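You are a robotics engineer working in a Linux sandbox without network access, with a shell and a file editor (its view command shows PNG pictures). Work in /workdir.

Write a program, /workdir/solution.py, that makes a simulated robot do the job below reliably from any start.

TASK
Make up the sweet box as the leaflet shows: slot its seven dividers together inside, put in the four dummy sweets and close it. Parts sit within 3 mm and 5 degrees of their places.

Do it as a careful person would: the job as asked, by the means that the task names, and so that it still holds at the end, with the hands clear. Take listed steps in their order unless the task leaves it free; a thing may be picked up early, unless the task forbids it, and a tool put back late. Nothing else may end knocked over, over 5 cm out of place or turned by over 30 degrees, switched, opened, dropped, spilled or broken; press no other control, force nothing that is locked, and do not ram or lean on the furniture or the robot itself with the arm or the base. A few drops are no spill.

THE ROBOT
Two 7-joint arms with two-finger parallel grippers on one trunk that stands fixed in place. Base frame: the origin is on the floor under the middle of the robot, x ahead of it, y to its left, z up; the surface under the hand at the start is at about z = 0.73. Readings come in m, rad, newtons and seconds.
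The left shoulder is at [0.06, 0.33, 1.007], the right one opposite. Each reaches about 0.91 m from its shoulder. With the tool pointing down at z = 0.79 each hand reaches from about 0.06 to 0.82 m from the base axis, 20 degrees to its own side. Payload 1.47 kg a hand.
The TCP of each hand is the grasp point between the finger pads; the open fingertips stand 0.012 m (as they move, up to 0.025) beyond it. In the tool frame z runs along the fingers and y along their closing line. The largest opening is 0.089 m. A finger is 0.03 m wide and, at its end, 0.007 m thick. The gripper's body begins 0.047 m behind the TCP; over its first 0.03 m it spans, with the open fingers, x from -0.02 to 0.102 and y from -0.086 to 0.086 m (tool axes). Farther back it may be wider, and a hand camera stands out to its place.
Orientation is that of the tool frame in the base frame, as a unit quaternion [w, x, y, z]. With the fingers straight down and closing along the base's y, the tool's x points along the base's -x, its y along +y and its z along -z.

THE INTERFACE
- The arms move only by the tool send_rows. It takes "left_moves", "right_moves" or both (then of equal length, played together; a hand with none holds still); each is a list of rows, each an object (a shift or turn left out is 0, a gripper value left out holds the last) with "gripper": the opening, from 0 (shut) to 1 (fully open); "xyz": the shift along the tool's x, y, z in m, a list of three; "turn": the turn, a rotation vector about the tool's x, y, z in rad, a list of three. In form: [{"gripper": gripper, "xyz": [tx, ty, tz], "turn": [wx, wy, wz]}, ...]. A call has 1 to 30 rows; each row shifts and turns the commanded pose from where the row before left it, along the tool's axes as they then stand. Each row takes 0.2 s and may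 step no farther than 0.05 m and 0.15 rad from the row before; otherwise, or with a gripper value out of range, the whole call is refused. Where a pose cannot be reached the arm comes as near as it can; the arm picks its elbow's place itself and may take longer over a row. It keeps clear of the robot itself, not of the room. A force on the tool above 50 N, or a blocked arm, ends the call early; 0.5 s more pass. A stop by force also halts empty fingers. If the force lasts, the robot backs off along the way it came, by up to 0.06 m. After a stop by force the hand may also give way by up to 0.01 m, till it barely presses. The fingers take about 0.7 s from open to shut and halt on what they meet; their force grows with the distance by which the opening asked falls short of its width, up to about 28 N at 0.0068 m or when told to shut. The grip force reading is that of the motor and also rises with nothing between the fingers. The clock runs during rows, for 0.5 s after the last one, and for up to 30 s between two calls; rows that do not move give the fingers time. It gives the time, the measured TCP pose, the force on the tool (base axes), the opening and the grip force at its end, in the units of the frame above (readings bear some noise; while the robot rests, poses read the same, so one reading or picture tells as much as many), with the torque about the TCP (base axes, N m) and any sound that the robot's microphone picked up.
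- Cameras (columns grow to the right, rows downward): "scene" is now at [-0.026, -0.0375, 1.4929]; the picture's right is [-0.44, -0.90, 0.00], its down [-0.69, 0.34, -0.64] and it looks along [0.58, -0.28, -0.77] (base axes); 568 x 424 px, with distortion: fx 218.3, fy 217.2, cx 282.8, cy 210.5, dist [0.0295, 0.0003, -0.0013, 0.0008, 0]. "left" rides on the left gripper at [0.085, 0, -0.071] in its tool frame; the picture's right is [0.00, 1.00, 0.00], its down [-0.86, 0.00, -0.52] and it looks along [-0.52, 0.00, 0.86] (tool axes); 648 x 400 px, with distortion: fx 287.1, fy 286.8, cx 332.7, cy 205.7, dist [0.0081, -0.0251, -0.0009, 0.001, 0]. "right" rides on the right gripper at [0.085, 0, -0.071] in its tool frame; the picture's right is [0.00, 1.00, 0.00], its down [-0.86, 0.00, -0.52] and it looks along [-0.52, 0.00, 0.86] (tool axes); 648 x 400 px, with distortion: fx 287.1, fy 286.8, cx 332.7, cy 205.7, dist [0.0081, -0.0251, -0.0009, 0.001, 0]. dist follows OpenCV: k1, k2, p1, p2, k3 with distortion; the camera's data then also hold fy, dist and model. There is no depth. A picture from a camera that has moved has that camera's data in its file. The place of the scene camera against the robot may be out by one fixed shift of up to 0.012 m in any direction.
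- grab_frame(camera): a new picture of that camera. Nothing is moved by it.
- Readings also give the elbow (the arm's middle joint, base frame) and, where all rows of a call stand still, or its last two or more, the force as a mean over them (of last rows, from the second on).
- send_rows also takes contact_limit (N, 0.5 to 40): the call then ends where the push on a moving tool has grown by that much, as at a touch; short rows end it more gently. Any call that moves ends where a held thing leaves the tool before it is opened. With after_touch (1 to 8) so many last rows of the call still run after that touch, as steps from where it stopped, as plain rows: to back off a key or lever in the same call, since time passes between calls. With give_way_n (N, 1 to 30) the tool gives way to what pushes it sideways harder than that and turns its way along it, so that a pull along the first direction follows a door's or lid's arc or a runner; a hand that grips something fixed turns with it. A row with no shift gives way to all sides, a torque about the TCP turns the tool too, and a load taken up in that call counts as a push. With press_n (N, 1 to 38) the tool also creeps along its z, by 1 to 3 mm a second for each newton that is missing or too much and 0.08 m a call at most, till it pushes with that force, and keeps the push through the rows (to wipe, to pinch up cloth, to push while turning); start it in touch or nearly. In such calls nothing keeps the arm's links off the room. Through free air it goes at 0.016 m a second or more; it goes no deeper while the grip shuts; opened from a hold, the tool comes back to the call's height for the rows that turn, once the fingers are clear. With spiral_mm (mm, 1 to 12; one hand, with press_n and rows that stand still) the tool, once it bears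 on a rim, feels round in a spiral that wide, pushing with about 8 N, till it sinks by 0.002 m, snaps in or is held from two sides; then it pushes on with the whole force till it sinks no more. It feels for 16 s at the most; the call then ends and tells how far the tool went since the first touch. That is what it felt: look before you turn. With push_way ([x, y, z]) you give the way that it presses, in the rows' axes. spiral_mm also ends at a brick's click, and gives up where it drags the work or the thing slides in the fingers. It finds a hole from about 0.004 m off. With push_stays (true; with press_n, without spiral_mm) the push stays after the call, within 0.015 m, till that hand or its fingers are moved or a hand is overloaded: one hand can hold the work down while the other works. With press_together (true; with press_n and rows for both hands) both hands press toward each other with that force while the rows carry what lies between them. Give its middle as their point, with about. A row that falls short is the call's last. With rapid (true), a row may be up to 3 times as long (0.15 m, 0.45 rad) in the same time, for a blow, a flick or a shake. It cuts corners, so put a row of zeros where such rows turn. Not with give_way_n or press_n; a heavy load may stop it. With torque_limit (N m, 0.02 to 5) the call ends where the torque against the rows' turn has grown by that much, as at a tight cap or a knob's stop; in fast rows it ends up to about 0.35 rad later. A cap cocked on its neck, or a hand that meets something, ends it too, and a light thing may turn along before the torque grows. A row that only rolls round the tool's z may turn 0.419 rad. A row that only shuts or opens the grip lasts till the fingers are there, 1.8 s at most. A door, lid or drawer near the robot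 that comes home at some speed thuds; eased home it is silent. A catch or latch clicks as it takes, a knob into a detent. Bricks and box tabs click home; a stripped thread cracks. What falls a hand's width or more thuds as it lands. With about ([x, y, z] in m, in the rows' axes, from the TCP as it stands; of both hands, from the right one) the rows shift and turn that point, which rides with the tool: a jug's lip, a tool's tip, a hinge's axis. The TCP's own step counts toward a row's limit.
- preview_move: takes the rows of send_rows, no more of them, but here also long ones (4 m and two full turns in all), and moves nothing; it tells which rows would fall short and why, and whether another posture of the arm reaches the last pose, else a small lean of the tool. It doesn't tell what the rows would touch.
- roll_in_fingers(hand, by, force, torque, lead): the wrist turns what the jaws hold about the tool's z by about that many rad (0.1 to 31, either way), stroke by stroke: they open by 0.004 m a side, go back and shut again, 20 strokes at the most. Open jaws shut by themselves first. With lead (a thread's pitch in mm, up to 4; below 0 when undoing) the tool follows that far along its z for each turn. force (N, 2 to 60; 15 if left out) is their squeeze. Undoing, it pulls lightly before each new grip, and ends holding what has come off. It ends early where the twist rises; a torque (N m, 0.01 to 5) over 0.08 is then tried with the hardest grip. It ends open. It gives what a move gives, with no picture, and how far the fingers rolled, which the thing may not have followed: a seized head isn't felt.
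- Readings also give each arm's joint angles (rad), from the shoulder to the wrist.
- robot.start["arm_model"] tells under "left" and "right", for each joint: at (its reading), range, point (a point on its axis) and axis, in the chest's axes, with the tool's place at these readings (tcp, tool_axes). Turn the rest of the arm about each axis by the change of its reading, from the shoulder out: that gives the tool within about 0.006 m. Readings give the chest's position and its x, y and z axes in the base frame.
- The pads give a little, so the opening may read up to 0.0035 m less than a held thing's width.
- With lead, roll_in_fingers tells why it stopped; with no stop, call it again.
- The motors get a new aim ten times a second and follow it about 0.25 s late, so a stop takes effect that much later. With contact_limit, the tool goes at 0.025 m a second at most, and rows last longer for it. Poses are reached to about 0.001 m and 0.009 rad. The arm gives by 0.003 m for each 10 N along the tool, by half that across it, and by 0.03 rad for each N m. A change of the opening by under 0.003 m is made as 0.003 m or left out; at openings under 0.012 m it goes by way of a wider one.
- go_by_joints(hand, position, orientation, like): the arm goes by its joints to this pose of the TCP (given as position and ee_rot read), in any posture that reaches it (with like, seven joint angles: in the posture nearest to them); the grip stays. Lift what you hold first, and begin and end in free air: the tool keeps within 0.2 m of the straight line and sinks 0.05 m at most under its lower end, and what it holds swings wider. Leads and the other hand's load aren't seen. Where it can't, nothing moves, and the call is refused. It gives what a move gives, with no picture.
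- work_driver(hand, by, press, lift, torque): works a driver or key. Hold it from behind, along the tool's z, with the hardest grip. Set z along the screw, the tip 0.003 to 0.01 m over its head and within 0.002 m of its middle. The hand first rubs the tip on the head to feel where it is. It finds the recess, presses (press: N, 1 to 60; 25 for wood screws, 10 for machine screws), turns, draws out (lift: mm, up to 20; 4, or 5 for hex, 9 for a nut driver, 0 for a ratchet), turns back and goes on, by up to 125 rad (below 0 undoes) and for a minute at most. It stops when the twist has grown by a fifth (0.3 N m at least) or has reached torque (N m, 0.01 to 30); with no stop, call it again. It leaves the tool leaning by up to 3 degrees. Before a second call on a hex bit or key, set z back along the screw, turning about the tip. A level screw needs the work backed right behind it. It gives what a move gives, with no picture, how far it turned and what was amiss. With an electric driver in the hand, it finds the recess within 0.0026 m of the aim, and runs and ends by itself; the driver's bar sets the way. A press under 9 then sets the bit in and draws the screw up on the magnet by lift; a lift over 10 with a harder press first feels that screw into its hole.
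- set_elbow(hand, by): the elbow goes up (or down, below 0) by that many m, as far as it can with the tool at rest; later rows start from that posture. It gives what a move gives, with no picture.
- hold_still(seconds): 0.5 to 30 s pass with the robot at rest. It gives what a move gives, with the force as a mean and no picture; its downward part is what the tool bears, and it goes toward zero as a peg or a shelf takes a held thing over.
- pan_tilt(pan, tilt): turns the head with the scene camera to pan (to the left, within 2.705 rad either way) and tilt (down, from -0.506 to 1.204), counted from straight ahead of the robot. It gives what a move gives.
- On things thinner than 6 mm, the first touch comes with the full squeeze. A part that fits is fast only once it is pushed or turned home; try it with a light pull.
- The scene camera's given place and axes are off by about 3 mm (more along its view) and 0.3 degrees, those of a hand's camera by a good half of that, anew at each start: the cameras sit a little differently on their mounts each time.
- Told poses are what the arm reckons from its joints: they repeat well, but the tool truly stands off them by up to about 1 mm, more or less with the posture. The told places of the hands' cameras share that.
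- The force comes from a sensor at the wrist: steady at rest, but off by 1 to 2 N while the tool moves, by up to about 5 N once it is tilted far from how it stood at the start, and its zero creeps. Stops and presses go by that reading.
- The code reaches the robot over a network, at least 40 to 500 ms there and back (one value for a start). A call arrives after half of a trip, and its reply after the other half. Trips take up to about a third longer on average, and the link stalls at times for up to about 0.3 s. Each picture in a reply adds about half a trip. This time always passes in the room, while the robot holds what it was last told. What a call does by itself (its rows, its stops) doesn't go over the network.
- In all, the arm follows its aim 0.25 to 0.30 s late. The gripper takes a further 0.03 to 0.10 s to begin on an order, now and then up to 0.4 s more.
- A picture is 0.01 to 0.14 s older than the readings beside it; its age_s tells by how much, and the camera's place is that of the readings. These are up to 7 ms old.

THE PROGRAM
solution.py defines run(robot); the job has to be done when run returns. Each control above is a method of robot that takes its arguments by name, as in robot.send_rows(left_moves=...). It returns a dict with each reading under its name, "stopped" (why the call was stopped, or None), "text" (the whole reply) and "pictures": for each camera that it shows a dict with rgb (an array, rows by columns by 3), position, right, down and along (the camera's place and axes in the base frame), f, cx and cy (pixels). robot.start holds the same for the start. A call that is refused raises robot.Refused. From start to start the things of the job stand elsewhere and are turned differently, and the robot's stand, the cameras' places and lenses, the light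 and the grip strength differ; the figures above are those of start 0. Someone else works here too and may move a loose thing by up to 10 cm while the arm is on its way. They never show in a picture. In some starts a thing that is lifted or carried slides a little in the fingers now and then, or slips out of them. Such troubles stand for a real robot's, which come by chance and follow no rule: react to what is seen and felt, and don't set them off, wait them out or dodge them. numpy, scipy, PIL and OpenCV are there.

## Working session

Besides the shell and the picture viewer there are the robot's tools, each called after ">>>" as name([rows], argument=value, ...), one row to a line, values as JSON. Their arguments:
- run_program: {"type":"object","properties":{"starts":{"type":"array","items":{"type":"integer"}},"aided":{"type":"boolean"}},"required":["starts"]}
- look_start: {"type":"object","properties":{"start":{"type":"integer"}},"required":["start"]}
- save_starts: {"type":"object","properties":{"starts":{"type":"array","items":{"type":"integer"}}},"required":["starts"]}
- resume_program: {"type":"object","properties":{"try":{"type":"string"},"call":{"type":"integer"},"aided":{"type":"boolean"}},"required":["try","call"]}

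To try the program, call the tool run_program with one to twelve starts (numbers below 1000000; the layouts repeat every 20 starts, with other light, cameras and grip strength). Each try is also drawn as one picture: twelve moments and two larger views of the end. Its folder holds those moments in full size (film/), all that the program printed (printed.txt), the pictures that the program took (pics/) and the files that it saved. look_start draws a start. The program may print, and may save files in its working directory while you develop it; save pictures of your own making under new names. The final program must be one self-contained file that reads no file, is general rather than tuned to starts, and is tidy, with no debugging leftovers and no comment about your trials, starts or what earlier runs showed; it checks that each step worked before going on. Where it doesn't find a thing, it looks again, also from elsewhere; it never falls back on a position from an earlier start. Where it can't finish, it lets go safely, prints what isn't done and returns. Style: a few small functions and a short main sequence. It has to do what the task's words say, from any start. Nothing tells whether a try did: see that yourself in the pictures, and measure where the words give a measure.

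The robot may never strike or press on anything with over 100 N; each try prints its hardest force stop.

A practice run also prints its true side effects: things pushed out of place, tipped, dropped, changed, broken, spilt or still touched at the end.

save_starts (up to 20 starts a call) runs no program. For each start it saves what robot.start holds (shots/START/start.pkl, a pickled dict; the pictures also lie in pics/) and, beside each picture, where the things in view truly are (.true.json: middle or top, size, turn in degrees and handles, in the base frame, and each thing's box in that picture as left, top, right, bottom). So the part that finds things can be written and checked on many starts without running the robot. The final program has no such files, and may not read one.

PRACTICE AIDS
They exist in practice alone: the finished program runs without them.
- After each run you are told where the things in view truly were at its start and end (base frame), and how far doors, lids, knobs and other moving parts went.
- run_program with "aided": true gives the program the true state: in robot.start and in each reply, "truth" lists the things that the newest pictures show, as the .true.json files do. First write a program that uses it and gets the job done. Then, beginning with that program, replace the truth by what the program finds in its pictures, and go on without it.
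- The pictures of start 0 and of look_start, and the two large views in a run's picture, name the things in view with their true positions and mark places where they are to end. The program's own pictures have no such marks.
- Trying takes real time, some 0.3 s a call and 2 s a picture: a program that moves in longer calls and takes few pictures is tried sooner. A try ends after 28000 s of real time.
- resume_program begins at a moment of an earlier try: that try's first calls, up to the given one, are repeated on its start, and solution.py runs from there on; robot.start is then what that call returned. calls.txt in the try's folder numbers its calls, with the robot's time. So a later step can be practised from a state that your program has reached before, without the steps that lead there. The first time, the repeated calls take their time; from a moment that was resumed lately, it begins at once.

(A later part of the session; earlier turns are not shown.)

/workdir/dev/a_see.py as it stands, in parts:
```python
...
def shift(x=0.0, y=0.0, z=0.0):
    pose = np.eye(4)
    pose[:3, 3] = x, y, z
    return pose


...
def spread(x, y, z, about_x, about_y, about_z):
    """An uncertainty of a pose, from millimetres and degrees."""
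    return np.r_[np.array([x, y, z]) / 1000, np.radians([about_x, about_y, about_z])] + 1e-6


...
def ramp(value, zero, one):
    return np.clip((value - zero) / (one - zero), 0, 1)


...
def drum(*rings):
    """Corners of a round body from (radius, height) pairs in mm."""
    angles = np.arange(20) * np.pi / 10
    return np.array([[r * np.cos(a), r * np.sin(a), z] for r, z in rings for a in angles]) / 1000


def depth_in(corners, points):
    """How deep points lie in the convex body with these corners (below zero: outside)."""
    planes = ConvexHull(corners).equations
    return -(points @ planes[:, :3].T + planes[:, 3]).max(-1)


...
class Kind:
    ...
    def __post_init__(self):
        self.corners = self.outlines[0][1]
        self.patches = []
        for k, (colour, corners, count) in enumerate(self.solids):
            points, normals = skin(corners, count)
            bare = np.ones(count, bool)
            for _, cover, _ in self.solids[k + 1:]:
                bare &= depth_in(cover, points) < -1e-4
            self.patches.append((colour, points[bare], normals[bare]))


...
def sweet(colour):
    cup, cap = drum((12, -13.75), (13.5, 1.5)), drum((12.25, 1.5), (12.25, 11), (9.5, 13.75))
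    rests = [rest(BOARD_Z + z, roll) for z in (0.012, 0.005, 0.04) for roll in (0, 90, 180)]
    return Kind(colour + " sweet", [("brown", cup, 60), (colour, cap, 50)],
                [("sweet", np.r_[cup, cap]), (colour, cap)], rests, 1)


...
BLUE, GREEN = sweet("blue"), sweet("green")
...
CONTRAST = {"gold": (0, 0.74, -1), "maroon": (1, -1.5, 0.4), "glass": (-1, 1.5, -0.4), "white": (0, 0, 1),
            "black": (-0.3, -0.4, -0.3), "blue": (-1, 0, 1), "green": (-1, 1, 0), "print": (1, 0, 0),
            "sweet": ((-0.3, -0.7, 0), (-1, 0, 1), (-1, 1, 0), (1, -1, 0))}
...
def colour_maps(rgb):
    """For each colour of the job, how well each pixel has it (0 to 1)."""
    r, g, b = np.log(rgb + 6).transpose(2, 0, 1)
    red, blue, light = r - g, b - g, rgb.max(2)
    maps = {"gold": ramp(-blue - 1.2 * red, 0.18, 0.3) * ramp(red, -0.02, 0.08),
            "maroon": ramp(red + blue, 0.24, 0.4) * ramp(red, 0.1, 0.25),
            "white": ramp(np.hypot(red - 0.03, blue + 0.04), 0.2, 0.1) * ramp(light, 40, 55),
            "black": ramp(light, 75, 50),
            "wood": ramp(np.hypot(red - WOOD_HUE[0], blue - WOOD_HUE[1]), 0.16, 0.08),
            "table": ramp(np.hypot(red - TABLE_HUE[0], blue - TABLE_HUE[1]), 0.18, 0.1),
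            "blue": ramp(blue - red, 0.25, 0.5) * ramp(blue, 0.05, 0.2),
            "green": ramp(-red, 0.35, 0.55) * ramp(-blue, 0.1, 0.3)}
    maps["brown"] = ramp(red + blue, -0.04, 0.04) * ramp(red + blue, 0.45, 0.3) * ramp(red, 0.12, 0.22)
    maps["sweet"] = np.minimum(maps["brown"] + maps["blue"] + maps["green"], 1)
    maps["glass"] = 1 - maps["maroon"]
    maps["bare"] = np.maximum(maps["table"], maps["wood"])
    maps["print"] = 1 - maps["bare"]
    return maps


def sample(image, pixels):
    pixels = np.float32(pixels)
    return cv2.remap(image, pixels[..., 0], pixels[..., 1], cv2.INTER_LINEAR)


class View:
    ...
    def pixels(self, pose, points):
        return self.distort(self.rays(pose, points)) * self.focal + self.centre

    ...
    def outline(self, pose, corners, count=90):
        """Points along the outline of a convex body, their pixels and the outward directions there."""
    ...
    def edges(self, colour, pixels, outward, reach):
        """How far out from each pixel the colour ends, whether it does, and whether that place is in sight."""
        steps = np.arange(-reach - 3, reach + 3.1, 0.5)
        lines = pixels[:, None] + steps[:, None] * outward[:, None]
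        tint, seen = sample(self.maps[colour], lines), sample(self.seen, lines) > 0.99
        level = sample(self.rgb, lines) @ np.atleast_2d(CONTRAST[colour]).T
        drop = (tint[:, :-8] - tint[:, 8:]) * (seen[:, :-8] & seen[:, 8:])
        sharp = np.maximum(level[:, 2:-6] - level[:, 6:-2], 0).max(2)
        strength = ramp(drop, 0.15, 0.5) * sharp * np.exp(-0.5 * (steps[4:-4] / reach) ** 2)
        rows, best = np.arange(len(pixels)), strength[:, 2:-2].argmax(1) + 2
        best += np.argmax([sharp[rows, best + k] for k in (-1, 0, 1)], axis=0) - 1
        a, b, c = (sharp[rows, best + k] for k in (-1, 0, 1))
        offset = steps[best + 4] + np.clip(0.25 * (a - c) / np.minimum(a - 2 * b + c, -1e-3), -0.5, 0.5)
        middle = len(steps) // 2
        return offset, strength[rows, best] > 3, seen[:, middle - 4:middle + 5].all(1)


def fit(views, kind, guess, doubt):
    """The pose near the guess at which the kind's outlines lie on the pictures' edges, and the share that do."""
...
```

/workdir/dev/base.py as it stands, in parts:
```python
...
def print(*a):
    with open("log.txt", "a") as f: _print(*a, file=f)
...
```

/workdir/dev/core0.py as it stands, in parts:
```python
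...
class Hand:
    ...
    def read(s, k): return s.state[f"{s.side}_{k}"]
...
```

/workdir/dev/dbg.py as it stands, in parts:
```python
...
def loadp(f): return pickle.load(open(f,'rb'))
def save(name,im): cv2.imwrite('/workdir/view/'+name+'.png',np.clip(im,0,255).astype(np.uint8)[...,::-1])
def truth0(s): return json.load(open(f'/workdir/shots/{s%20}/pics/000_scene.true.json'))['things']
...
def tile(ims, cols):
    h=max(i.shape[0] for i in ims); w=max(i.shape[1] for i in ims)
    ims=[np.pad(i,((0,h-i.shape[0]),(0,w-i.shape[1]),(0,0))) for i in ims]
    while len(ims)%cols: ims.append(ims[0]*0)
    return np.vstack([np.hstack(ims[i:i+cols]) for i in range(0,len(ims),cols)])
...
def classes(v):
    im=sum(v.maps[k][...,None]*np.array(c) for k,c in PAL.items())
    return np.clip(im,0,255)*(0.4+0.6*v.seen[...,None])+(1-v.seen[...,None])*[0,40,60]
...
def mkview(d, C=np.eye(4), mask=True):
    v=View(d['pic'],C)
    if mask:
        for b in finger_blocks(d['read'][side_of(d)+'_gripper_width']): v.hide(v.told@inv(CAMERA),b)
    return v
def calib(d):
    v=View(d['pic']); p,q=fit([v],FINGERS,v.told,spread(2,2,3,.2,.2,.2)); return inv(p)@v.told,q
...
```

View /workdir/start0/pics/000_scene.png

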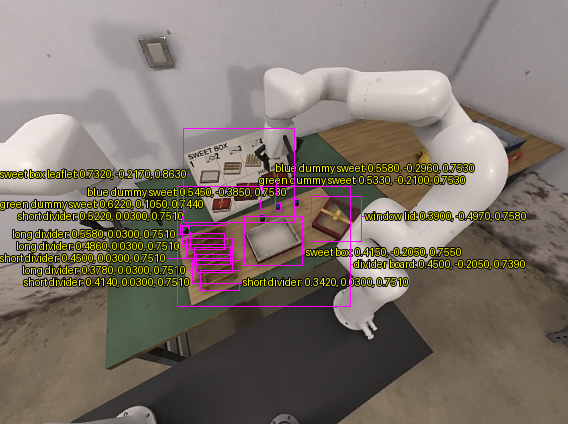

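```bash
cd /workdir; cat dev/ex8.py; cat dev/ex9.py; cat dev/ex4.py; cat dev/spy.py; cat dev/ex10.py; ls runs view
```

```text
def frame(p, x, z):
    T = shift(*p); x = np.array(x, float); z = np.array(z, float); T[:3, :3] = np.c_[x, np.cross(z, x), z]; return T
def show(h, name):
    for t in h.snap(name):
        if 'divider' in t['name'] and np.linalg.norm(np.array(t['centre']) - h.pose[:3, 3]) < 0.08: log('  T', t)
def run(robot):
    L, R = hands(robot)
    P = frame((0.61, 0.181, 0.749), (0, -1, 0), (-1, 0, 0))
    G = frame((0.022, tip(0.024) - 0.004, 0), (1, 0, 0), (0, -1, 0))
    K = frame((-0.022, 0, 0.012 - 0.011 + tip(0.002)), (-1, 0, 0), (0, 0, -1))
    L.move(P @ G @ shift(z=-0.05), 0.034)
    L.move(P @ G, step=0.01, contact_limit=3); L.settle(P @ G)
    show(L, 'g0')
    L.grip(0.021)
    show(L, 'g1')
    L.move(P @ G @ shift(z=-0.12))
    show(L, 'g2')
    c = 0.5 ** 0.5
    H = frame((0.47, 0.07, 0.88), (1, 0, 0), (0, -c, c))
    log('prev L', L.preview(H @ G))
    L.move(H @ G); L.settle(H @ G)
    show(L, 'g3')
    H = L.pose @ inv(G)
    log('prev R', R.preview(H @ K @ shift(z=-0.06)))
    R.move(H @ K @ shift(z=-0.06), 0.02); R.settle(H @ K @ shift(z=-0.06))
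    show(R, 't0'); L.snap('sc0', 'scene')
    R.move(H @ K, step=0.01, contact_limit=4); R.settle(H @ K)
    show(R, 't1'); show(L, 'g4'); L.snap('sc1', 'scene')
    R.grip(0)
    L.grip(0.04)
    L.move(L.pose @ shift(z=-0.06))
    show(R, 't2')
    L.move(above((0.33, 0.45), 1.0, 135))
    R.move(above((0.518, -0.004), 0.85, 0))
    show(R, 't3')
def frame(p, x, z):
    T = shift(*p); x = np.array(x, float); z = np.array(z, float); T[:3, :3] = np.c_[x, np.cross(z, x), z]; return T
def show(h, name):
    out = None
    for t in h.snap(name):
        if ('divider' in t['name'] or 'dummy' in t['name']) and np.linalg.norm(np.array(t['centre']) - h.pose[:3, 3]) < 0.08: log('  T', t); out = t
    return out
LIKE = {'left': [.27, -.744, -.538, 2.482, -.358, 1.346, -1.62], 'right': [.27, -.744, -.538, 2.482, -.358, 1.346, -1.62]}
def home(h): h.joints(above((0.33, h.sign * 0.45), 1.0, h.sign * 90), LIKE[h.side])
def run(robot):
    L, R = hands(robot)
    home(L); home(R)
    S = shift(0.695, 0.109, 0.7437) @ turn('x', 180)
    L.move(above((0.695, 0.109), 0.85, 0), 0.044); show(L, 's0')
    L.move(above((0.695, 0.109), 0.7575 - 0.009 + tip(0.027), 0), step=0.01); L.grip(0.02); show(L, 's1')
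    L.move(above((0.62, 0.15), 0.88, 0)); show(L, 's2')
    GL = frame((0.42, 0.06 + 0.01375 - 0.009 + tip(0.027), 0.88), (0, 0, 1), (0, -1, 0))
    GR = frame((0.42, 0.06 - 0.01375 + 0.008 - tip(0.0245), 0.88), (0, 0, 1), (0, 1, 0))
    log(L.preview(GL), R.preview(GR @ shift(z=-0.06)))
    L.move(above((0.42, 0.15), 0.9, -0)); 
    L.joints(GL); L.settle(GL); show(L, 's3')
    R.joints(GR @ shift(z=-0.25)); R.move(GR @ shift(z=-0.04), 0.045); R.settle(GR @ shift(z=-0.04)); show(R, 's4')
    R.move(GR, step=0.01, contact_limit=4); R.settle(GR); show(R, 's5'); L.snap('s6', 'scene')
    R.grip(0.018); L.grip(0.045); L.move(L.pose @ shift(z=-0.12)); show(R, 's7')
    home(L)
    R.joints(above((0.42, -0.1), 0.92, 0), [.7, -.2, -.1, 1.95, 0, 1.4, -2.46]); show(R, 's8')
    R.move(above((0.62, -0.25), 0.85, 0)); R.move(above((0.62, -0.25), 0.739 + 0.0275 - 0.008 + 0.0245, 0), contact_limit=3); R.grip(0.04); R.move(shift(z=0.1) @ R.pose)
    home(R)
    p = (0.392, 0.08)
    L.move(above(p, 0.85, 90), 0.022); L.move(above(p, 0.763 - 0.01 + 0.0245, 90)); L.grip(0); L.move(above(p, 0.85, 90))
    L.move(above((0.45, -0.03), 0.85, 0)); L.move(above((0.45, -0.03), 0.7885, 0) @ turn('x', 30)); L.grip(0.04); L.move(above((0.45, -0.03), 0.84, 0))
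    for t in L.snap('f0'):
        if 'divider' in t['name'] and t['tilt'] > 30: d = t; log(t)
    yaw = (d['yaw'] + 90) % 180 - 90
    L.move(above(d['centre'], 0.775, yaw), 0.032); L.move(above(d['centre'], 0.755, yaw), step=0.002, contact_limit=2); log(L.pose[:3, 3])
    L.send([{'xyz': [0, 0, -0.001]}]); log(L.pose[:3, 3], L.read('ft_force'))
    L.grip(0.021); log(L.pose[:3, 3], L.read('ft_force')); show(L, 'f1')
    L.move(shift(z=0.1) @ L.pose); show(L, 'f2')
    L.move(L.pose @ turn('x', 45)); show(L, 'f3')
SH = {'left': np.array([0.06, 0.33]), 'right': np.array([0.06, -0.33])}
SG = {'left': 1, 'right': -1}
def settle(b, h, p, R):
    for i in range(5):
        b.send(h, [{'xyz': [0, 0, 0]}])
        p0, R0 = b.pose(h)
        e = np.array(p) - p0; rv = Rot.from_matrix(R0.T @ R).as_rotvec()
        if abs(e).max() < 0.00055 and abs(rv).max() < 0.0055: break
        b.send(h, [{'xyz': (R0.T @ e * 0.8).tolist(), 'turn': (rv * 0.8).tolist()}])
    print('  settle', i, (e * 1e3).round(1), np.degrees(rv).round(2))
def push(b, h, d, lim, step=0.003):
    n = max(1, int(np.ceil(d / step)))
    b.send(h, [{'xyz': [0, 0, d / n]}] * n, contact_limit=lim)
    print('  push', b.last[h + '_position'], b.last[h + '_ft_force'], b.last[h + '_torque'], [l for l in b.last['text'].split('\n') if 'sound' in l or 'heard' in l])
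def tru(b, name):
    r = b.r.grab_frame(camera='scene')
    for t in things(r['truth'], name): print('   T', t)
def best(*pts):
    return min(SH, key=lambda h: max(np.linalg.norm(np.array(p)[:2] - SH[h]) for p in pts))
def park(b, h):
    p, R = b.pose(h)
    b.move(h, [p[0], p[1], max(p[2], 0.9)])
    b.move(h, [0.33, SG[h] * 0.45, 1.0], down(SG[h] * 45))
def run(robot):
    b = Bot(robot)
    tr = robot.start['truth']
    box = np.array([t for t in tr if t['name'] == 'sweet box'][0]['centre'])
    longs = things(tr, 'long div'); shorts = things(tr, 'short div')
    h = best(box + [0.034, 0.05, 0], box + [0.034, -0.05, 0], *[t['centre'] for t in longs])
    o = 'left' if h == 'right' else 'right'
    park(b, o); s = SG[h]
    TIP = 0.0245
    for k, t in enumerate(longs + shorts):
        c = t['centre']; R = down(s * 90); depth = 0.011 if k < 3 else 0.008
        b.move(h, [c[0], c[1], 0.83], R, grip=0.25)
        if k in (0, 3): b.snap(h, f'rack{k}')
        b.move(h, [c[0], c[1], 0.763 - depth + TIP], R)
        settle(b, h, [c[0], c[1], 0.763 - depth + TIP], R)
        b.grip(h, 0)
        b.move(h, [c[0], c[1], 0.83], R)
        if k < 3: g = box + [(k - 1) * 0.034, 0, 0]
        else: g = box + [0, (k - 4.5) * 0.034, 0]; R = down(0)
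        z = 0.772 + 0.003 + 0.024 - depth + TIP
        b.move(h, [g[0], g[1], 0.83], R)
        b.move(h, [g[0], g[1], z], R)
        settle(b, h, [g[0], g[1], z], R)
        b.snap(h, f'over{k}')
        push(b, h, 0.04, 4)
        b.grip(h, 0.16)
        b.move(h, [g[0], g[1], 0.81], R)
        b.snap(h, f'after{k}')
        if k >= 3:
            b.grip(h, 0)
            push(b, h, 0.03, 5)
            b.move(h, [g[0], g[1], 0.82], R)
    tru(b, 'divider')
    cells = {'blue': [(0.017, 0.034), (-0.017, -0.034)], 'green': [(0.017, -0.034), (-0.017, 0.034)]}
    for k, t in enumerate(things(tr, 'dummy')):
        c = np.array(t['centre'])
        h2 = best(c, box)
        if h2 != h: park(b, h); h = h2
        g = box[:2] + cells[t['name'].split()[0]].pop()
        R = down(0); top = t['foot_top_z'][1]
        b.move(h, [c[0], c[1], 0.85], R, grip=0.5)
        b.snap(h, f'sweet{k}')
        b.move(h, [c[0], c[1], top - 0.008 + TIP], R)
        b.grip(h, 0.2)
        b.move(h, [c[0], c[1], 0.83], R)
        b.move(h, [g[0], g[1], 0.83], R)
        settle(b, h, [g[0], g[1], 0.82], R)
        b.snap(h, f'sover{k}')
        push(b, h, 0.04, 3)
        b.grip(h, 0.4)
        b.move(h, [g[0], g[1], 0.84], R)
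    b.snap(h, 'filled')
    tru(b, 'dummy')
    t = things(tr, 'lid')[0]; c = np.array(t['centre'])
    if h != 'right': park(b, h); h = 'right'
    R = down(-((-t['yaw']) % 180))
    b.move(h, [c[0], c[1], 0.86], R, grip=0.5)
    b.snap(h, 'lid')
    b.move(h, [c[0], c[1], 0.81], R)
    push(b, h, 0.04, 2)
    b.send(h, [{'xyz': [0, 0, -0.004]}])
    b.grip(h, 0)
    b.snap(h, 'lidgrip')
    b.move(h, [c[0], c[1], 0.85], R)
    b.move(h, [box[0], box[1], 0.85], down(-90))
    settle(b, h, [box[0], box[1], 0.83], down(-90))
    b.snap(h, 'lidover')
    push(b, h, 0.05, 6)
    b.grip(h, 0.5)
    b.move(h, [box[0], box[1], 0.88], down(-90))
    b.snap(h, 'done')
    tru(b, '')
    park(b, h)
class Spy:
    """Development wrapper: logs every call with its readings and the truth."""
    def __init__(s, robot):
        s._r = robot; s.start = robot.start; s.Refused = robot.Refused; s._n = 0
        s._f = open('trace.jsonl', 'w'); s._log('start', {}, robot.start)
    def _log(s, name, kw, r):
        d = {k: v for k, v in r.items() if k not in ('pictures', 'arm_model', 'text')}
        s._f.write(json.dumps(dict(n=s._n, call=name, kw=kw, r=d), default=lambda o: np.asarray(o).tolist()) + '\n'); s._f.flush()
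    def __getattr__(s, name):
        f = getattr(s._r, name)
        def g(**kw):
            r = f(**kw); s._n += 1; s._log(name, kw, r); return r
        return g
LIKE = [.27, -.744, -.538, 2.482, -.358, 1.346, -1.62]
def home(h): h.joints(above((0.33, h.sign * 0.45), 1.0, h.sign * 90), LIKE)
def run(robot):
    L, R = hands(robot)
    tr = robot.start['truth']
    box = np.array([t for t in tr if t['name'] == 'sweet box'][0]['centre'][:2])
    for h in (L, R): h.move(shift(z=0.02) @ h.pose, 0.0888); home(h)
    L.snap('scene', 'scene')
    last = L
    for name, o in (('rack', (0.035, 0.235)), ('farleft', (0.2, 0.22)), ('behind', (0.15, 0.02)), ('right', (0.13, -0.2))):
        p = box + o
        h = L if p[1] > 0 else R
        if h is not last: home(last); last = h
        az = np.degrees(np.arctan2(p[1] - h.sign * 0.33, p[0] - 0.06))
        for k, d in enumerate((15, 75, 135)):
            h.move(above(p, 0.95, az + h.sign * d) @ shift(x=0.03)); h.send([{'xyz': [0, 0, 0]}]); h.snap(f'{name}{k}')
runs:
002_start8
003_start8
005_start1
005_start11
005_start4
006_start1
007_start1
008_start15
008_start18
008_start2
008_start5
008_start6
008_start9
009_start21
009_start22
009_start24
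009_start25
009_start26
009_start29
009_start31
009_start35
009_start38
009_start41
009_start42
009_start44
010_start29
010_start38
010_start42
011_start29
012_start29
013_start7
014_start22
014_start24
014_start27
014_start28
014_start29
014_start39
015_start28
015_start29
015_start39

view:
a.png
b.png
m.png
rights.png
s0_left.png
s0_right.png
s0_scene.png
scenes0.png
scenes1.png
```

```bash
cd /workdir/dev; python - <<'E'
s=open('a_see.py').read()
s=s.replace('''            for _, cover, _ in self.solids[k + 1:]:
                bare &= depth_in(cover, points) < -1e-4
''','''            for other, (_, cover, _) in enumerate(self.solids):
                bare &= depth_in(cover, points) < (-1e-4 if other > k else 1e-4)
''')
s=s.replace('''[("brown", cup, 60), (colour, cap, 50)]''','''[("brown", cup, 60), (colour, np.r_[cap, drum((12.25, 0))], 50)]''')
s=s.replace('''        steps = np.arange(-reach - 3, reach + 3.1, 0.5)
        lines = pixels[:, None] + steps[:, None] * outward[:, None]
        tint, seen = sample(self.maps[colour], lines), sample(self.seen, lines) > 0.99
        level = sample(self.rgb, lines) @ np.atleast_2d(CONTRAST[colour]).T
        drop = (tint[:, :-8] - tint[:, 8:]) * (seen[:, :-8] & seen[:, 8:])
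''','''        steps = np.arange(-reach - 3, reach + 3.1, 0.5)
        lines = pixels[:, None] + steps[:, None] * outward[:, None]
        tint, seen = sample(self.maps[colour], lines), sample(self.seen, lines) > 0.99
        deeper = sample(self.maps[colour], lines - 2 * outward[:, None])
        level = sample(self.rgb, lines) @ np.atleast_2d(CONTRAST[colour]).T
        drop = (np.maximum(tint, deeper)[:, :-8] - tint[:, 8:]) * (seen[:, :-8] & seen[:, 8:])
''')
open('a_see.py','w').write(s)
E
python t10.py; ls ../runs/008_start2 | head -50
```

```text
015_start28 rack calq 0.60
   1 long divider 22.7 [1.2 0.1 0.6] [89.7  0.5 -0.2] q0.93 long divider 0
   1 long divider 15.2 [ 1.6 -0.3  0.7] [90.1  0.1  1.2] q0.93 long divider 0
   1 short divider 12.7 [ 1.4 -0.2  1.6] [89.8  0.4  0.9] q0.92 short divider 0
   1 short divider 8.3 [ 1.5 -0.3  1.7] [89.9  0.4 -0.3] q0.86 short divider 0
   1 long divider 7.6 [1.3 0.2 4.1] [-90.   -0.4  -0.1] q0.93 long divider 0
   1 short divider 6.7 [ 0.5 -0.4  5.1] [-90.   -0.2  -0.7] q0.90 short divider 0
   1 short divider 5.8 [1.  0.  2.3] [90.1  0.  -2.3] q0.95 short divider 0
   2.8s
015_start28 behind calq 0.48
   1 blue sweet 3.8 [ 0.6  0.4 -0.4] [-74.7  -1.2  -0.3] q0.96 blue dummy sweet 0
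   1 green sweet 2.2 [ 0.7  0.4 -0.8] [-92.9  -1.2   0.4] q0.87 green dummy sweet 0
   1.3s
015_start28 farleft calq 0.58
   0 green sweet 3.6 [ 1.2 -0.6  0.7] [-67.   -1.  179.9] q0.96 green dummy sweet 180
   0.9s
015_start28 right calq 0.60
   1 blue sweet 2.7 [ 0.9  0.4 -0.4] [-7.1 -0.  -0.3] q0.79 blue dummy sweet 0
   1 blue sweet 2.7 [ 0.9  0.2 -0.6] [-119.7   -0.7    0.4] q0.91 blue dummy sweet 0
   1 green sweet 1.8 [ 0.9  0.9 -0.9] [-164.3    0.5   -0.9] q0.76 green dummy sweet 0
   1.6s
015_start29 rack calq 0.59
   1 long divider 19.4 [ 0.9 -1.  -2.2] [-90.7  -0.2  -0.2] q0.93 long divider 0
   1 long divider 13.8 [ 0.1 -0.6 -0.1] [-90.7  -0.4   0.9] q0.93 long divider 0
   1 short divider 12.2 [ 0.7 -1.  -0.6] [-90.4   0.3  -1.9] q0.92 short divider 0
   1 long divider 10.6 [0.  0.6 0.5] [-90.5   0.    1.4] q0.92 long divider 0
   1 short divider 9.1 [-0.3 -0.8  1.7] [89.6  0.1  0.4] q0.87 short divider 0
   1 short divider 8.6 [-0.6  0.9  0.1] [89.6  0.1  1.9] q0.91 short divider 0
   1 short divider 8.0 [-0.1 -0.   0.9] [89.6  0.1 -0.3] q0.90 short divider 0
   2.1s
015_start29 behind calq 0.60
   1 blue sweet 3.6 [-0.6 -0.3 -0.6] [-56.5  -1.2  -0.9] q0.92 blue dummy sweet 0
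   1 blue sweet 2.5 [ 0.2 -0.5 -0.7] [-71.3  -0.6   0. ] q0.83 blue dummy sweet 0
   1 green sweet 2.0 [-0.2 -0.8 -1.1] [68.1  1.4  0. ] q0.72 green dummy sweet 0
   1 green sweet 1.8 [ 0.3 -0.3 -1.5] [17.4 -0.   0.1] q0.63 green dummy sweet 0
   0 green sweet 1.8 [ 0.5 -0.4 -1.4] [67.3  0.6 -2. ] q0.65 green dummy sweet 0
   0 green sweet 2.0 [-0.  -0.9 -1.2] [70.2  1.6 -2.2] q0.73 green dummy sweet 0
   3.7s
015_start29 farleft calq 0.59
   1 green sweet 1.5 [-1.5 -0.3 -2.8] [-107.7   -0.7    0. ] q0.70 green dummy sweet 0
   0 green sweet 1.6 [-1.5 -0.3 -2.8] [-90.5  -0.8   0. ] q0.69 green dummy sweet 0
   1.9s
015_start29 right calq 0.60
   1 blue sweet 2.3 [-0.2 -0.3  0.1] [-138.6   -0.2    0.5] q0.78 blue dummy sweet 0
   1 green sweet 2.0 [-0.  -0.5 -0.3] [-18.2  -0.9   0.4] q0.61 green dummy sweet 0
   0 green sweet 2.0 [-0.1 -0.5  0.1] [-155.5    1.     0.2] q0.64 green dummy sweet 0
   2.0s
015_start39 rack calq 0.56
   1 long divider 21.6 [-0.6 -0.  -0.1] [-90.1  -0.3  -0. ] q0.93 long divider 0
   1 long divider 14.5 [-0.6 -0.1  0.8] [89.7  0.9 -0.4] q0.87 long divider 0
   1 short divider 13.4 [-0.1 -0.2  0.5] [-89.9   0.1  -1.2] q0.93 short divider 0
   1 short divider 9.2 [-1.5 -0.5  4.2] [-90.   -0.4  -0.7] q0.95 short divider 0
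   1 long divider 9.3 [-0.6  0.1  3.2] [90.   0.1 -1.8] q0.93 long divider 0
   1 short divider 7.9 [-1.3 -0.   2.1] [89.9 -0.1  1.4] q0.94 short divider 0
   1 short divider 8.0 [-0.8 -0.3  3.8] [90.1  0.2 -0.6] q0.94 short divider 0
   2.2s
015_start39 behind calq 0.59
   1 green sweet 3.1 [ 0.8 -2.4 -1.9] [77.2  0.8 -0.8] q0.94 green dummy sweet 0
   1 blue sweet 2.6 [ 1.  -1.  -1.8] [-37.7   0.2  -0.3] q0.84 blue dummy sweet 0
   1 blue sweet 2.5 [ 0.7 -1.1 -1.8] [-30.6   0.3  -0.3] q0.85 blue dummy sweet 0
   1.8s
015_start39 farleft calq 0.59
   1 blue sweet 1.2 [-0.8 -0.6 -0.3] [-144.1    0.     0.4] q0.94 blue dummy sweet 0
   0 green sweet 3.9 [-1.5 -0.5  0.5] [-62.3  -0.2 178.9] q0.97 green dummy sweet 180
   1.5s
015_start39 right calq 0.61
   1 green sweet 2.1 [ 0.4 -0.9 -1.9] [-92.    0.1   0.3] q0.83 green dummy sweet 0
   0.9s
after0.pkl
after1.pkl
after2.pkl
after3.pkl
after4.pkl
after5.pkl
after6.pkl
calls.txt
done.pkl
filled.pkl
film
film.png
held0.pkl
held1.pkl
held2.pkl
held3.pkl
held4.pkl
held5.pkl
held6.pkl
leaf_4.pkl
lid.pkl
lidgrip.pkl
lidover.pkl
log.txt
over0.pkl
over1.pkl
over2.pkl
over3.pkl
over4.pkl
over5.pkl
over6.pkl
pics
printed.txt
rack0.pkl
rack3.pkl
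solution.py
sover0.pkl
sover1.pkl
sover2.pkl
sover3.pkl
sweet0.pkl
sweet1.pkl
sweet2.pkl
sweet3.pkl
trace.jsonl
```

```bash
cd /workdir/dev; cat t11.py; cat > t12.py <<'E'
from dbg import *
import a_see
a_see.DEBUG=lambda *a:None
run='015_start29'
D=[loadp(f'/workdir/runs/{run}/behind{i}.pkl') for i in range(3)]; C,q=calib(D[0]); views=[mkview(d,C) for d in D]
T=truth0(29)
out=[]
for t in [t for t in T if 'green' in t['name']][:2]:
    P,q=fit(views,GREEN,shift(*t['centre']),spread(3,3,3,1,1,3)); print(q)
    for v in views:
        c=v.pixels(P,np.zeros((1,3)))[0].astype(int); sc=5; r=30
        im=cv2.resize(v.rgb,None,fx=sc,fy=sc,interpolation=cv2.INTER_NEAREST)
        pts,px,o=v.outline(P,GREEN.outlines[0][1]); off,e,s=v.edges('sweet',px,o,2)
        for p,a,b,oo in zip(px,off,e,o):
            cv2.circle(im,tuple(((p+.5)*sc).astype(int)),1,(0,255,255) if b and abs(a)<1.5 else (255,0,0),-1)
        cl=cv2.resize(classes(v),None,fx=sc,fy=sc,interpolation=cv2.INTER_NEAREST)
        sl=np.s_[max(0,(c[1]-r)*sc):(c[1]+r)*sc,max(0,(c[0]-r)*sc):(c[0]+r)*sc]
        out+=[im[sl],cl[sl]]
save('m',tile(out,4))
E
python t12.py
```

```text
from dbg import *
out=[]
for f,p,roll in (('015_start29/behind1',(0.65,0.035,.7527),0),('015_start29/right2',(0.634,-0.151,.7527),0),('015_start28/farleft0',(0.597,0.107,.7437),180),('015_start28/farleft2',(0.597,0.107,.7437),180),('015_start39/farleft1',(0.603,0.26,.7437),180),('015_start39/farleft0',(0.603,0.26,.7437),180)):
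    d=loadp(f'/workdir/runs/{f}.pkl'); v=mkview(d,calib(d)[0]); P=shift(*p)@turn('x',roll)
    c=v.pixels(P,np.zeros((1,3)))[0].round().astype(int); sl=np.s_[max(c[1]-25,0):c[1]+25,c[0]-25:c[0]+25]
    ims=[cv2.resize(i,None,fx=5,fy=5,interpolation=cv2.INTER_NEAREST) for i in (v.rgb*1.3,classes(v).astype(np.float32),np.repeat(v.maps['sweet'][...,None],3,2)*255)]
    draw(ims[0],v,P,GREEN,sc=5)
    out+=[i[max(c[1]-25,0)*5:(c[1]+25)*5,(c[0]-25)*5:(c[0]+25)*5] for i in ims]
    l=np.log(v.rgb[c[1],c[0]]+6); print(v.rgb[c[1],c[0]],l[0]-l[1],l[2]-l[1],likeness([v],GREEN,P[None])*1e4)
save('m',tile(out,6))
0.6296296296296297
0.725925925925926
```

View /workdir/view/m.png

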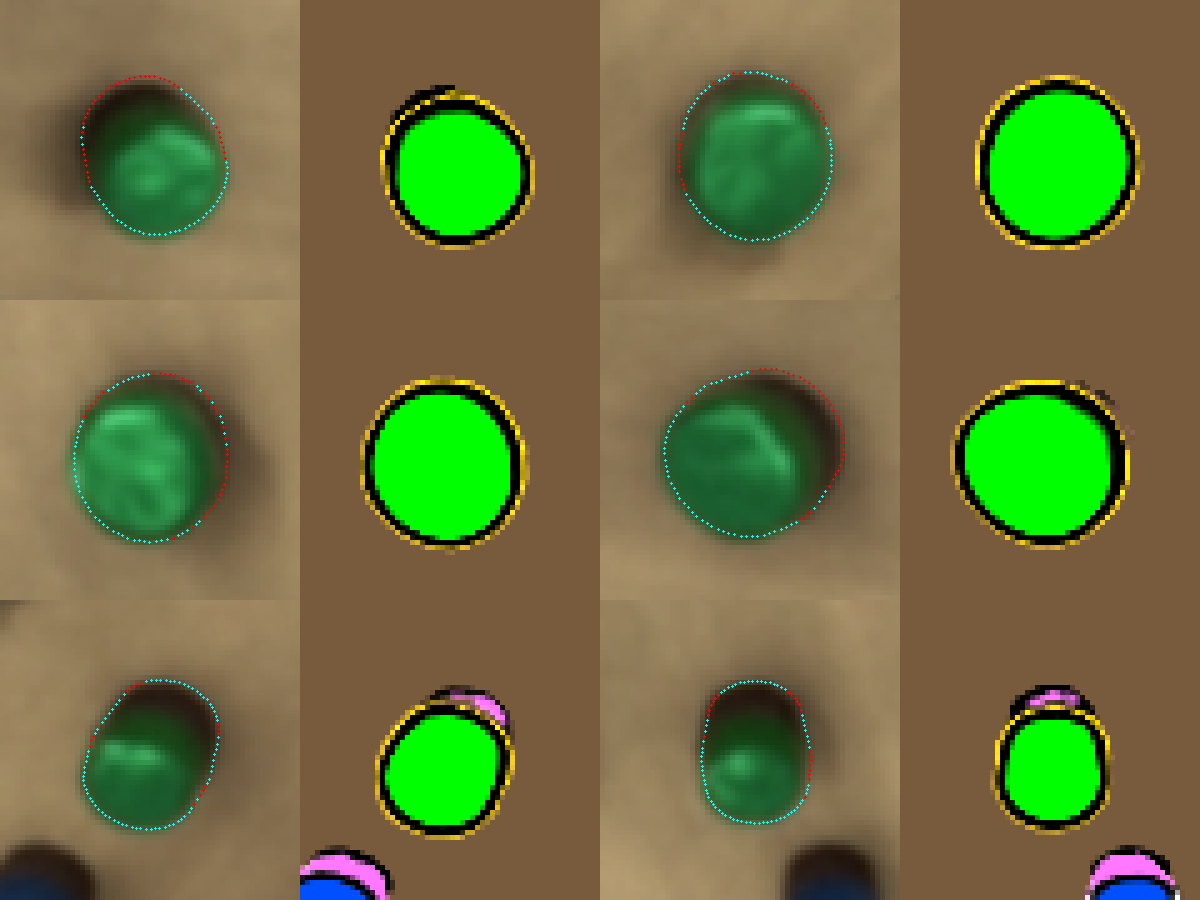

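```bash
cd /workdir/dev; python - <<'E'
s=open('a_see.py').read()
s=s.replace('''np.minimum(maps["brown"] + maps["blue"] + maps["green"], 1)''','''np.minimum(maps["brown"] + maps["blue"] + maps["green"] + ramp(light, 65, 45), 1)''')
open('a_see.py','w').write(s)
E
python t10.py | grep sweet | awk '{print $1,$2,$4,$(NF-4),$NF}' | tr '\n' ';'
cat > t13.py <<'E'
from dbg import *
out=[]
for n in ('over0','over3','after3','sover1','lidgrip','lidover'):
    d=loadp(f'/workdir/runs/008_start2/{n}.pkl'); out.append(d['pic']['rgb'])
save('m',tile(out,2))
print(d.keys()); print(d['truth'][0])
E
python t13.py
```

```text
1 blue 3.8 q0.96 0;1 green 2.2 q0.96 0;0 green 3.6 q0.95 180;1 blue 2.7 q0.79 0;1 blue 2.7 q0.91 0;1 green 1.8 q0.95 0;1 blue 3.6 q0.92 0;1 blue 2.5 q0.83 0;1 green 2.0 q0.91 0;1 green 1.8 q0.77 0;1 green 1.5 q0.88 0;1 blue 2.3 q0.78 0;1 green 2.0 q0.77 0;1 green 3.1 q0.97 0;1 blue 2.6 q0.87 0;1 blue 2.5 q0.86 0;1 blue 1.2 q0.92 0;0 green 3.9 q0.99 180;1 green 2.1 q0.90 0;dict_keys(['pic', 'truth', 'read'])
{'name': 'long divider', 'centre': [0.332, -0.154, 0.754], 'size': [0.175, 0.002, 0.024], 'yaw': -90.0, 'tilt': 0, 'foot_top_z': [0.742, 0.766]}
```

View /workdir/view/m.png

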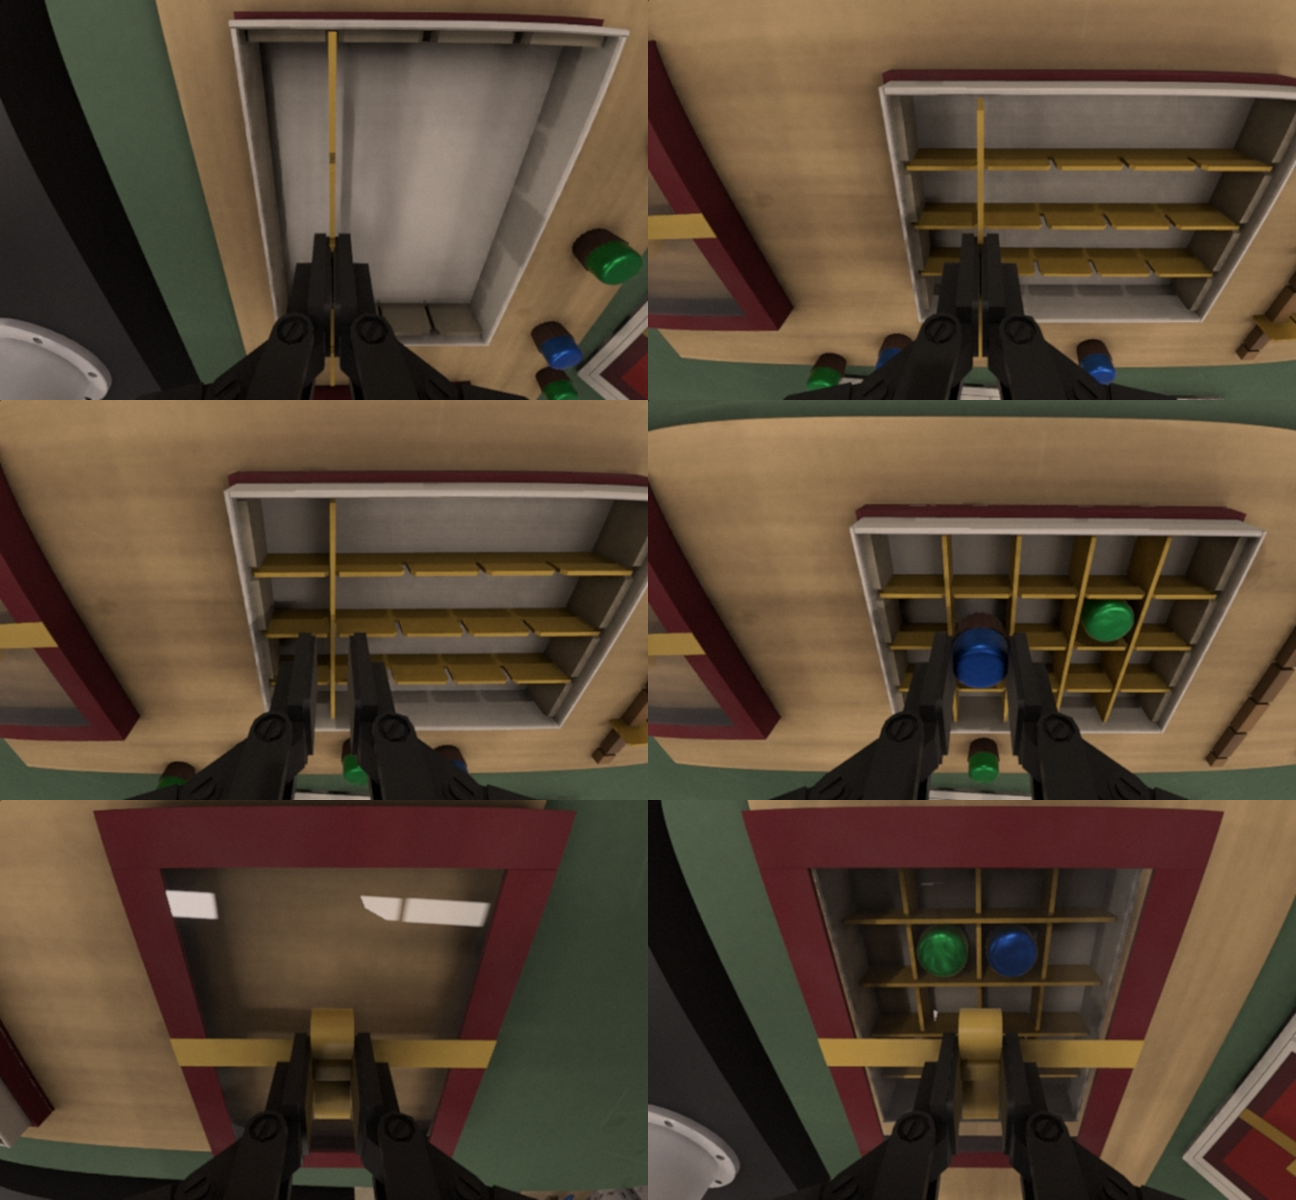

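```bash
cd /workdir/dev; python - <<'E'
from dbg import *
s=loadp('/workdir/shots/0/start.pkl'); print(s.keys())
for j in s['arm_model']['left']['joints'] if 'joints' in s['arm_model']['left'] else s['arm_model']['left']: print(j)
E
grep -h -i "short\|posture" ../runs/01[1-4]*/log.txt | cut -c1-420 | sort | uniq | head -8; grep -h "reach" ../runs/0*/log.txt | cut -c1-300 | head -3; cat events.py; cat mont.py
```

```text
dict_keys(['stopped', 'text', 'clock', 'left_position', 'left_ee_rot', 'left_ft_force', 'left_torque', 'left_gripper_width', 'left_grip_force', 'left_joint angles', 'left_elbow', 'right_position', 'right_ee_rot', 'right_ft_force', 'right_torque', 'right_gripper_width', 'right_grip_force', 'right_joint angles', 'right_elbow', 'chest position', 'chest axes', 'head pan, tilt', 'pictures', 'arm_model'])
at
range
point
axis
slides
tcp
tool_axes
  T {'name': 'short divider', 'centre': [0.45, -0.034, 0.74], 'size': [0.132, 0.002, 0.024], 'yaw': -180.0, 'tilt': 90, 'foot_top_z': [0.739, 0.741]}
  T {'name': 'short divider', 'centre': [0.471, 0.069, 0.881], 'size': [0.132, 0.002, 0.024], 'yaw': 0.0, 'tilt': 45, 'foot_top_z': [0.871, 0.89]}
  T {'name': 'short divider', 'centre': [0.541, -0.004, 0.826], 'size': [0.132, 0.002, 0.024], 'yaw': 0.0, 'tilt': 1, 'foot_top_z': [0.814, 0.838]}
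  T {'name': 'short divider', 'centre': [0.61, 0.181, 0.749], 'size': [0.132, 0.002, 0.024], 'yaw': -90.0, 'tilt': 90, 'foot_top_z': [0.748, 0.75]}
  T {'name': 'short divider', 'centre': [0.611, 0.181, 0.749], 'size': [0.132, 0.002, 0.024], 'yaw': -90.0, 'tilt': 90, 'foot_top_z': [0.748, 0.75]}
  T {'name': 'short divider', 'centre': [0.611, 0.183, 0.869], 'size': [0.132, 0.002, 0.024], 'yaw': -89.0, 'tilt': 90, 'foot_top_z': [0.868, 0.87]}
{'name': 'short divider', 'centre': [0.45, -0.034, 0.74], 'size': [0.132, 0.002, 0.024], 'yaw': -180.0, 'tilt': 90, 'foot_top_z': [0.739, 0.741]}
{'name': 'short divider', 'centre': [0.518, -0.038, 0.754], 'size': [0.132, 0.002, 0.024], 'yaw': -180.0, 'tilt': 1, 'foot_top_z': [0.742, 0.766]}
{'stopped': None, 'text': 'left hand would fall short: row 1 (row 1: the arm is stretched; short by 0.304 m and 0.0 rad; no clear posture reaches the last pose from here)', 'left hand would fall short': 'row 1 (row 1: the arm is stretched; short by 0.304 m and 0.0 rad; no clear posture reaches the l
import json,sys,numpy as np
from base import quat_R
def load(run): return [json.loads(l) for l in open(f'/workdir/runs/{run}/trace.jsonl')]
def events(run,verbose=False):
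    L=load(run); st={}; known=[]; out=[]
    for e in L:
        r=e['r']
        st.update({k:v for k,v in r.items() if k!='truth'})
        if r.get('stopped') and 'as was asked' not in r['stopped']: out.append((e['n'],'STOP',r['stopped'][:150]))
        for k in r:
            if 'sound' in k or 'heard' in k or 'micro' in k: out.append((e['n'],k,r[k]))
        T=r.get('truth')
        if not T: continue
        held=None
        for h in('left','right'):
            if st[h+'_grip_force']>5 and st[h+'_gripper_width']>0.001:
                p=np.array(st[h+'_position']);R=quat_R(st[h+'_ee_rot'])
                c=[t for t in T if np.linalg.norm(np.array(t['centre'])-p-R[:,2]*0.03)<0.016 and t['name']!='sweet box']
                if c:
                    t=min(c,key=lambda t:np.linalg.norm(np.array(t['centre'])-p-R[:,2]*0.028)); held=t
                    o=R.T@(np.array(t['centre'])-p)*1e3
                    key=(h,t['name']); 
                    if st.get('ref') is None or st['ref'][0]!=key: st['ref']=(key,o,t['tilt'])
                    elif abs(o-st['ref'][1]).max()>1.6 or abs(t['tilt']-st['ref'][2])>1:
                        out.append((e['n'],'slide',t['name'],st['ref'][1].round(1).tolist(),'->',o.round(1).tolist(),st['ref'][2],'->',t['tilt'],'z',p[2])); st['ref']=(key,o,t['tilt'])
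        if all(st[h+'_grip_force']<5 for h in('left','right')): st['ref']=None
        for t in T:
            if t is held: continue
            same=[k for k in known if k['name']==t['name'] and np.linalg.norm(np.array(k['centre'])-t['centre'])<0.003]
            if same: same[0].update(t); continue
            known.append(dict(t))
            near=min(np.linalg.norm(np.array(st[h+'_position'])-t['centre']) for h in('left','right'))
            if e['n']>0 and (near>0.045 or verbose): out.append((e['n'],'new',t['name'],t['centre'],t['yaw'],t['tilt'],'hand dist %.3f'%near, 't',st['clock']))
    return out
if __name__=='__main__':
    for run in sys.argv[1:]:
        print('==',run)
        for o in events(run): print('  ',*o)
import sys, pickle
from PIL import Image
import numpy as np
def load(f):
    if f.endswith('.pkl'): return Image.fromarray(pickle.load(open(f,'rb'))['pic']['rgb'])
    return Image.open(f).convert('RGB')
out=sys.argv[1]; cols=int(sys.argv[2]); sc=float(sys.argv[3]); rot=int(sys.argv[4]); fs=sys.argv[5:]
ims=[load(f).rotate(rot) for f in fs]
ims=[i.resize((int(i.width*sc),int(i.height*sc)),Image.LANCZOS) for i in ims]
w=max(i.width for i in ims);h=max(i.height for i in ims)
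W=Image.new('RGB',(w*cols,h*((len(ims)+cols-1)//cols)))
for k,i in enumerate(ims): W.paste(i,((k%cols)*w,(k//cols)*h))
W.save('/workdir/view/'+out+'.png')
```

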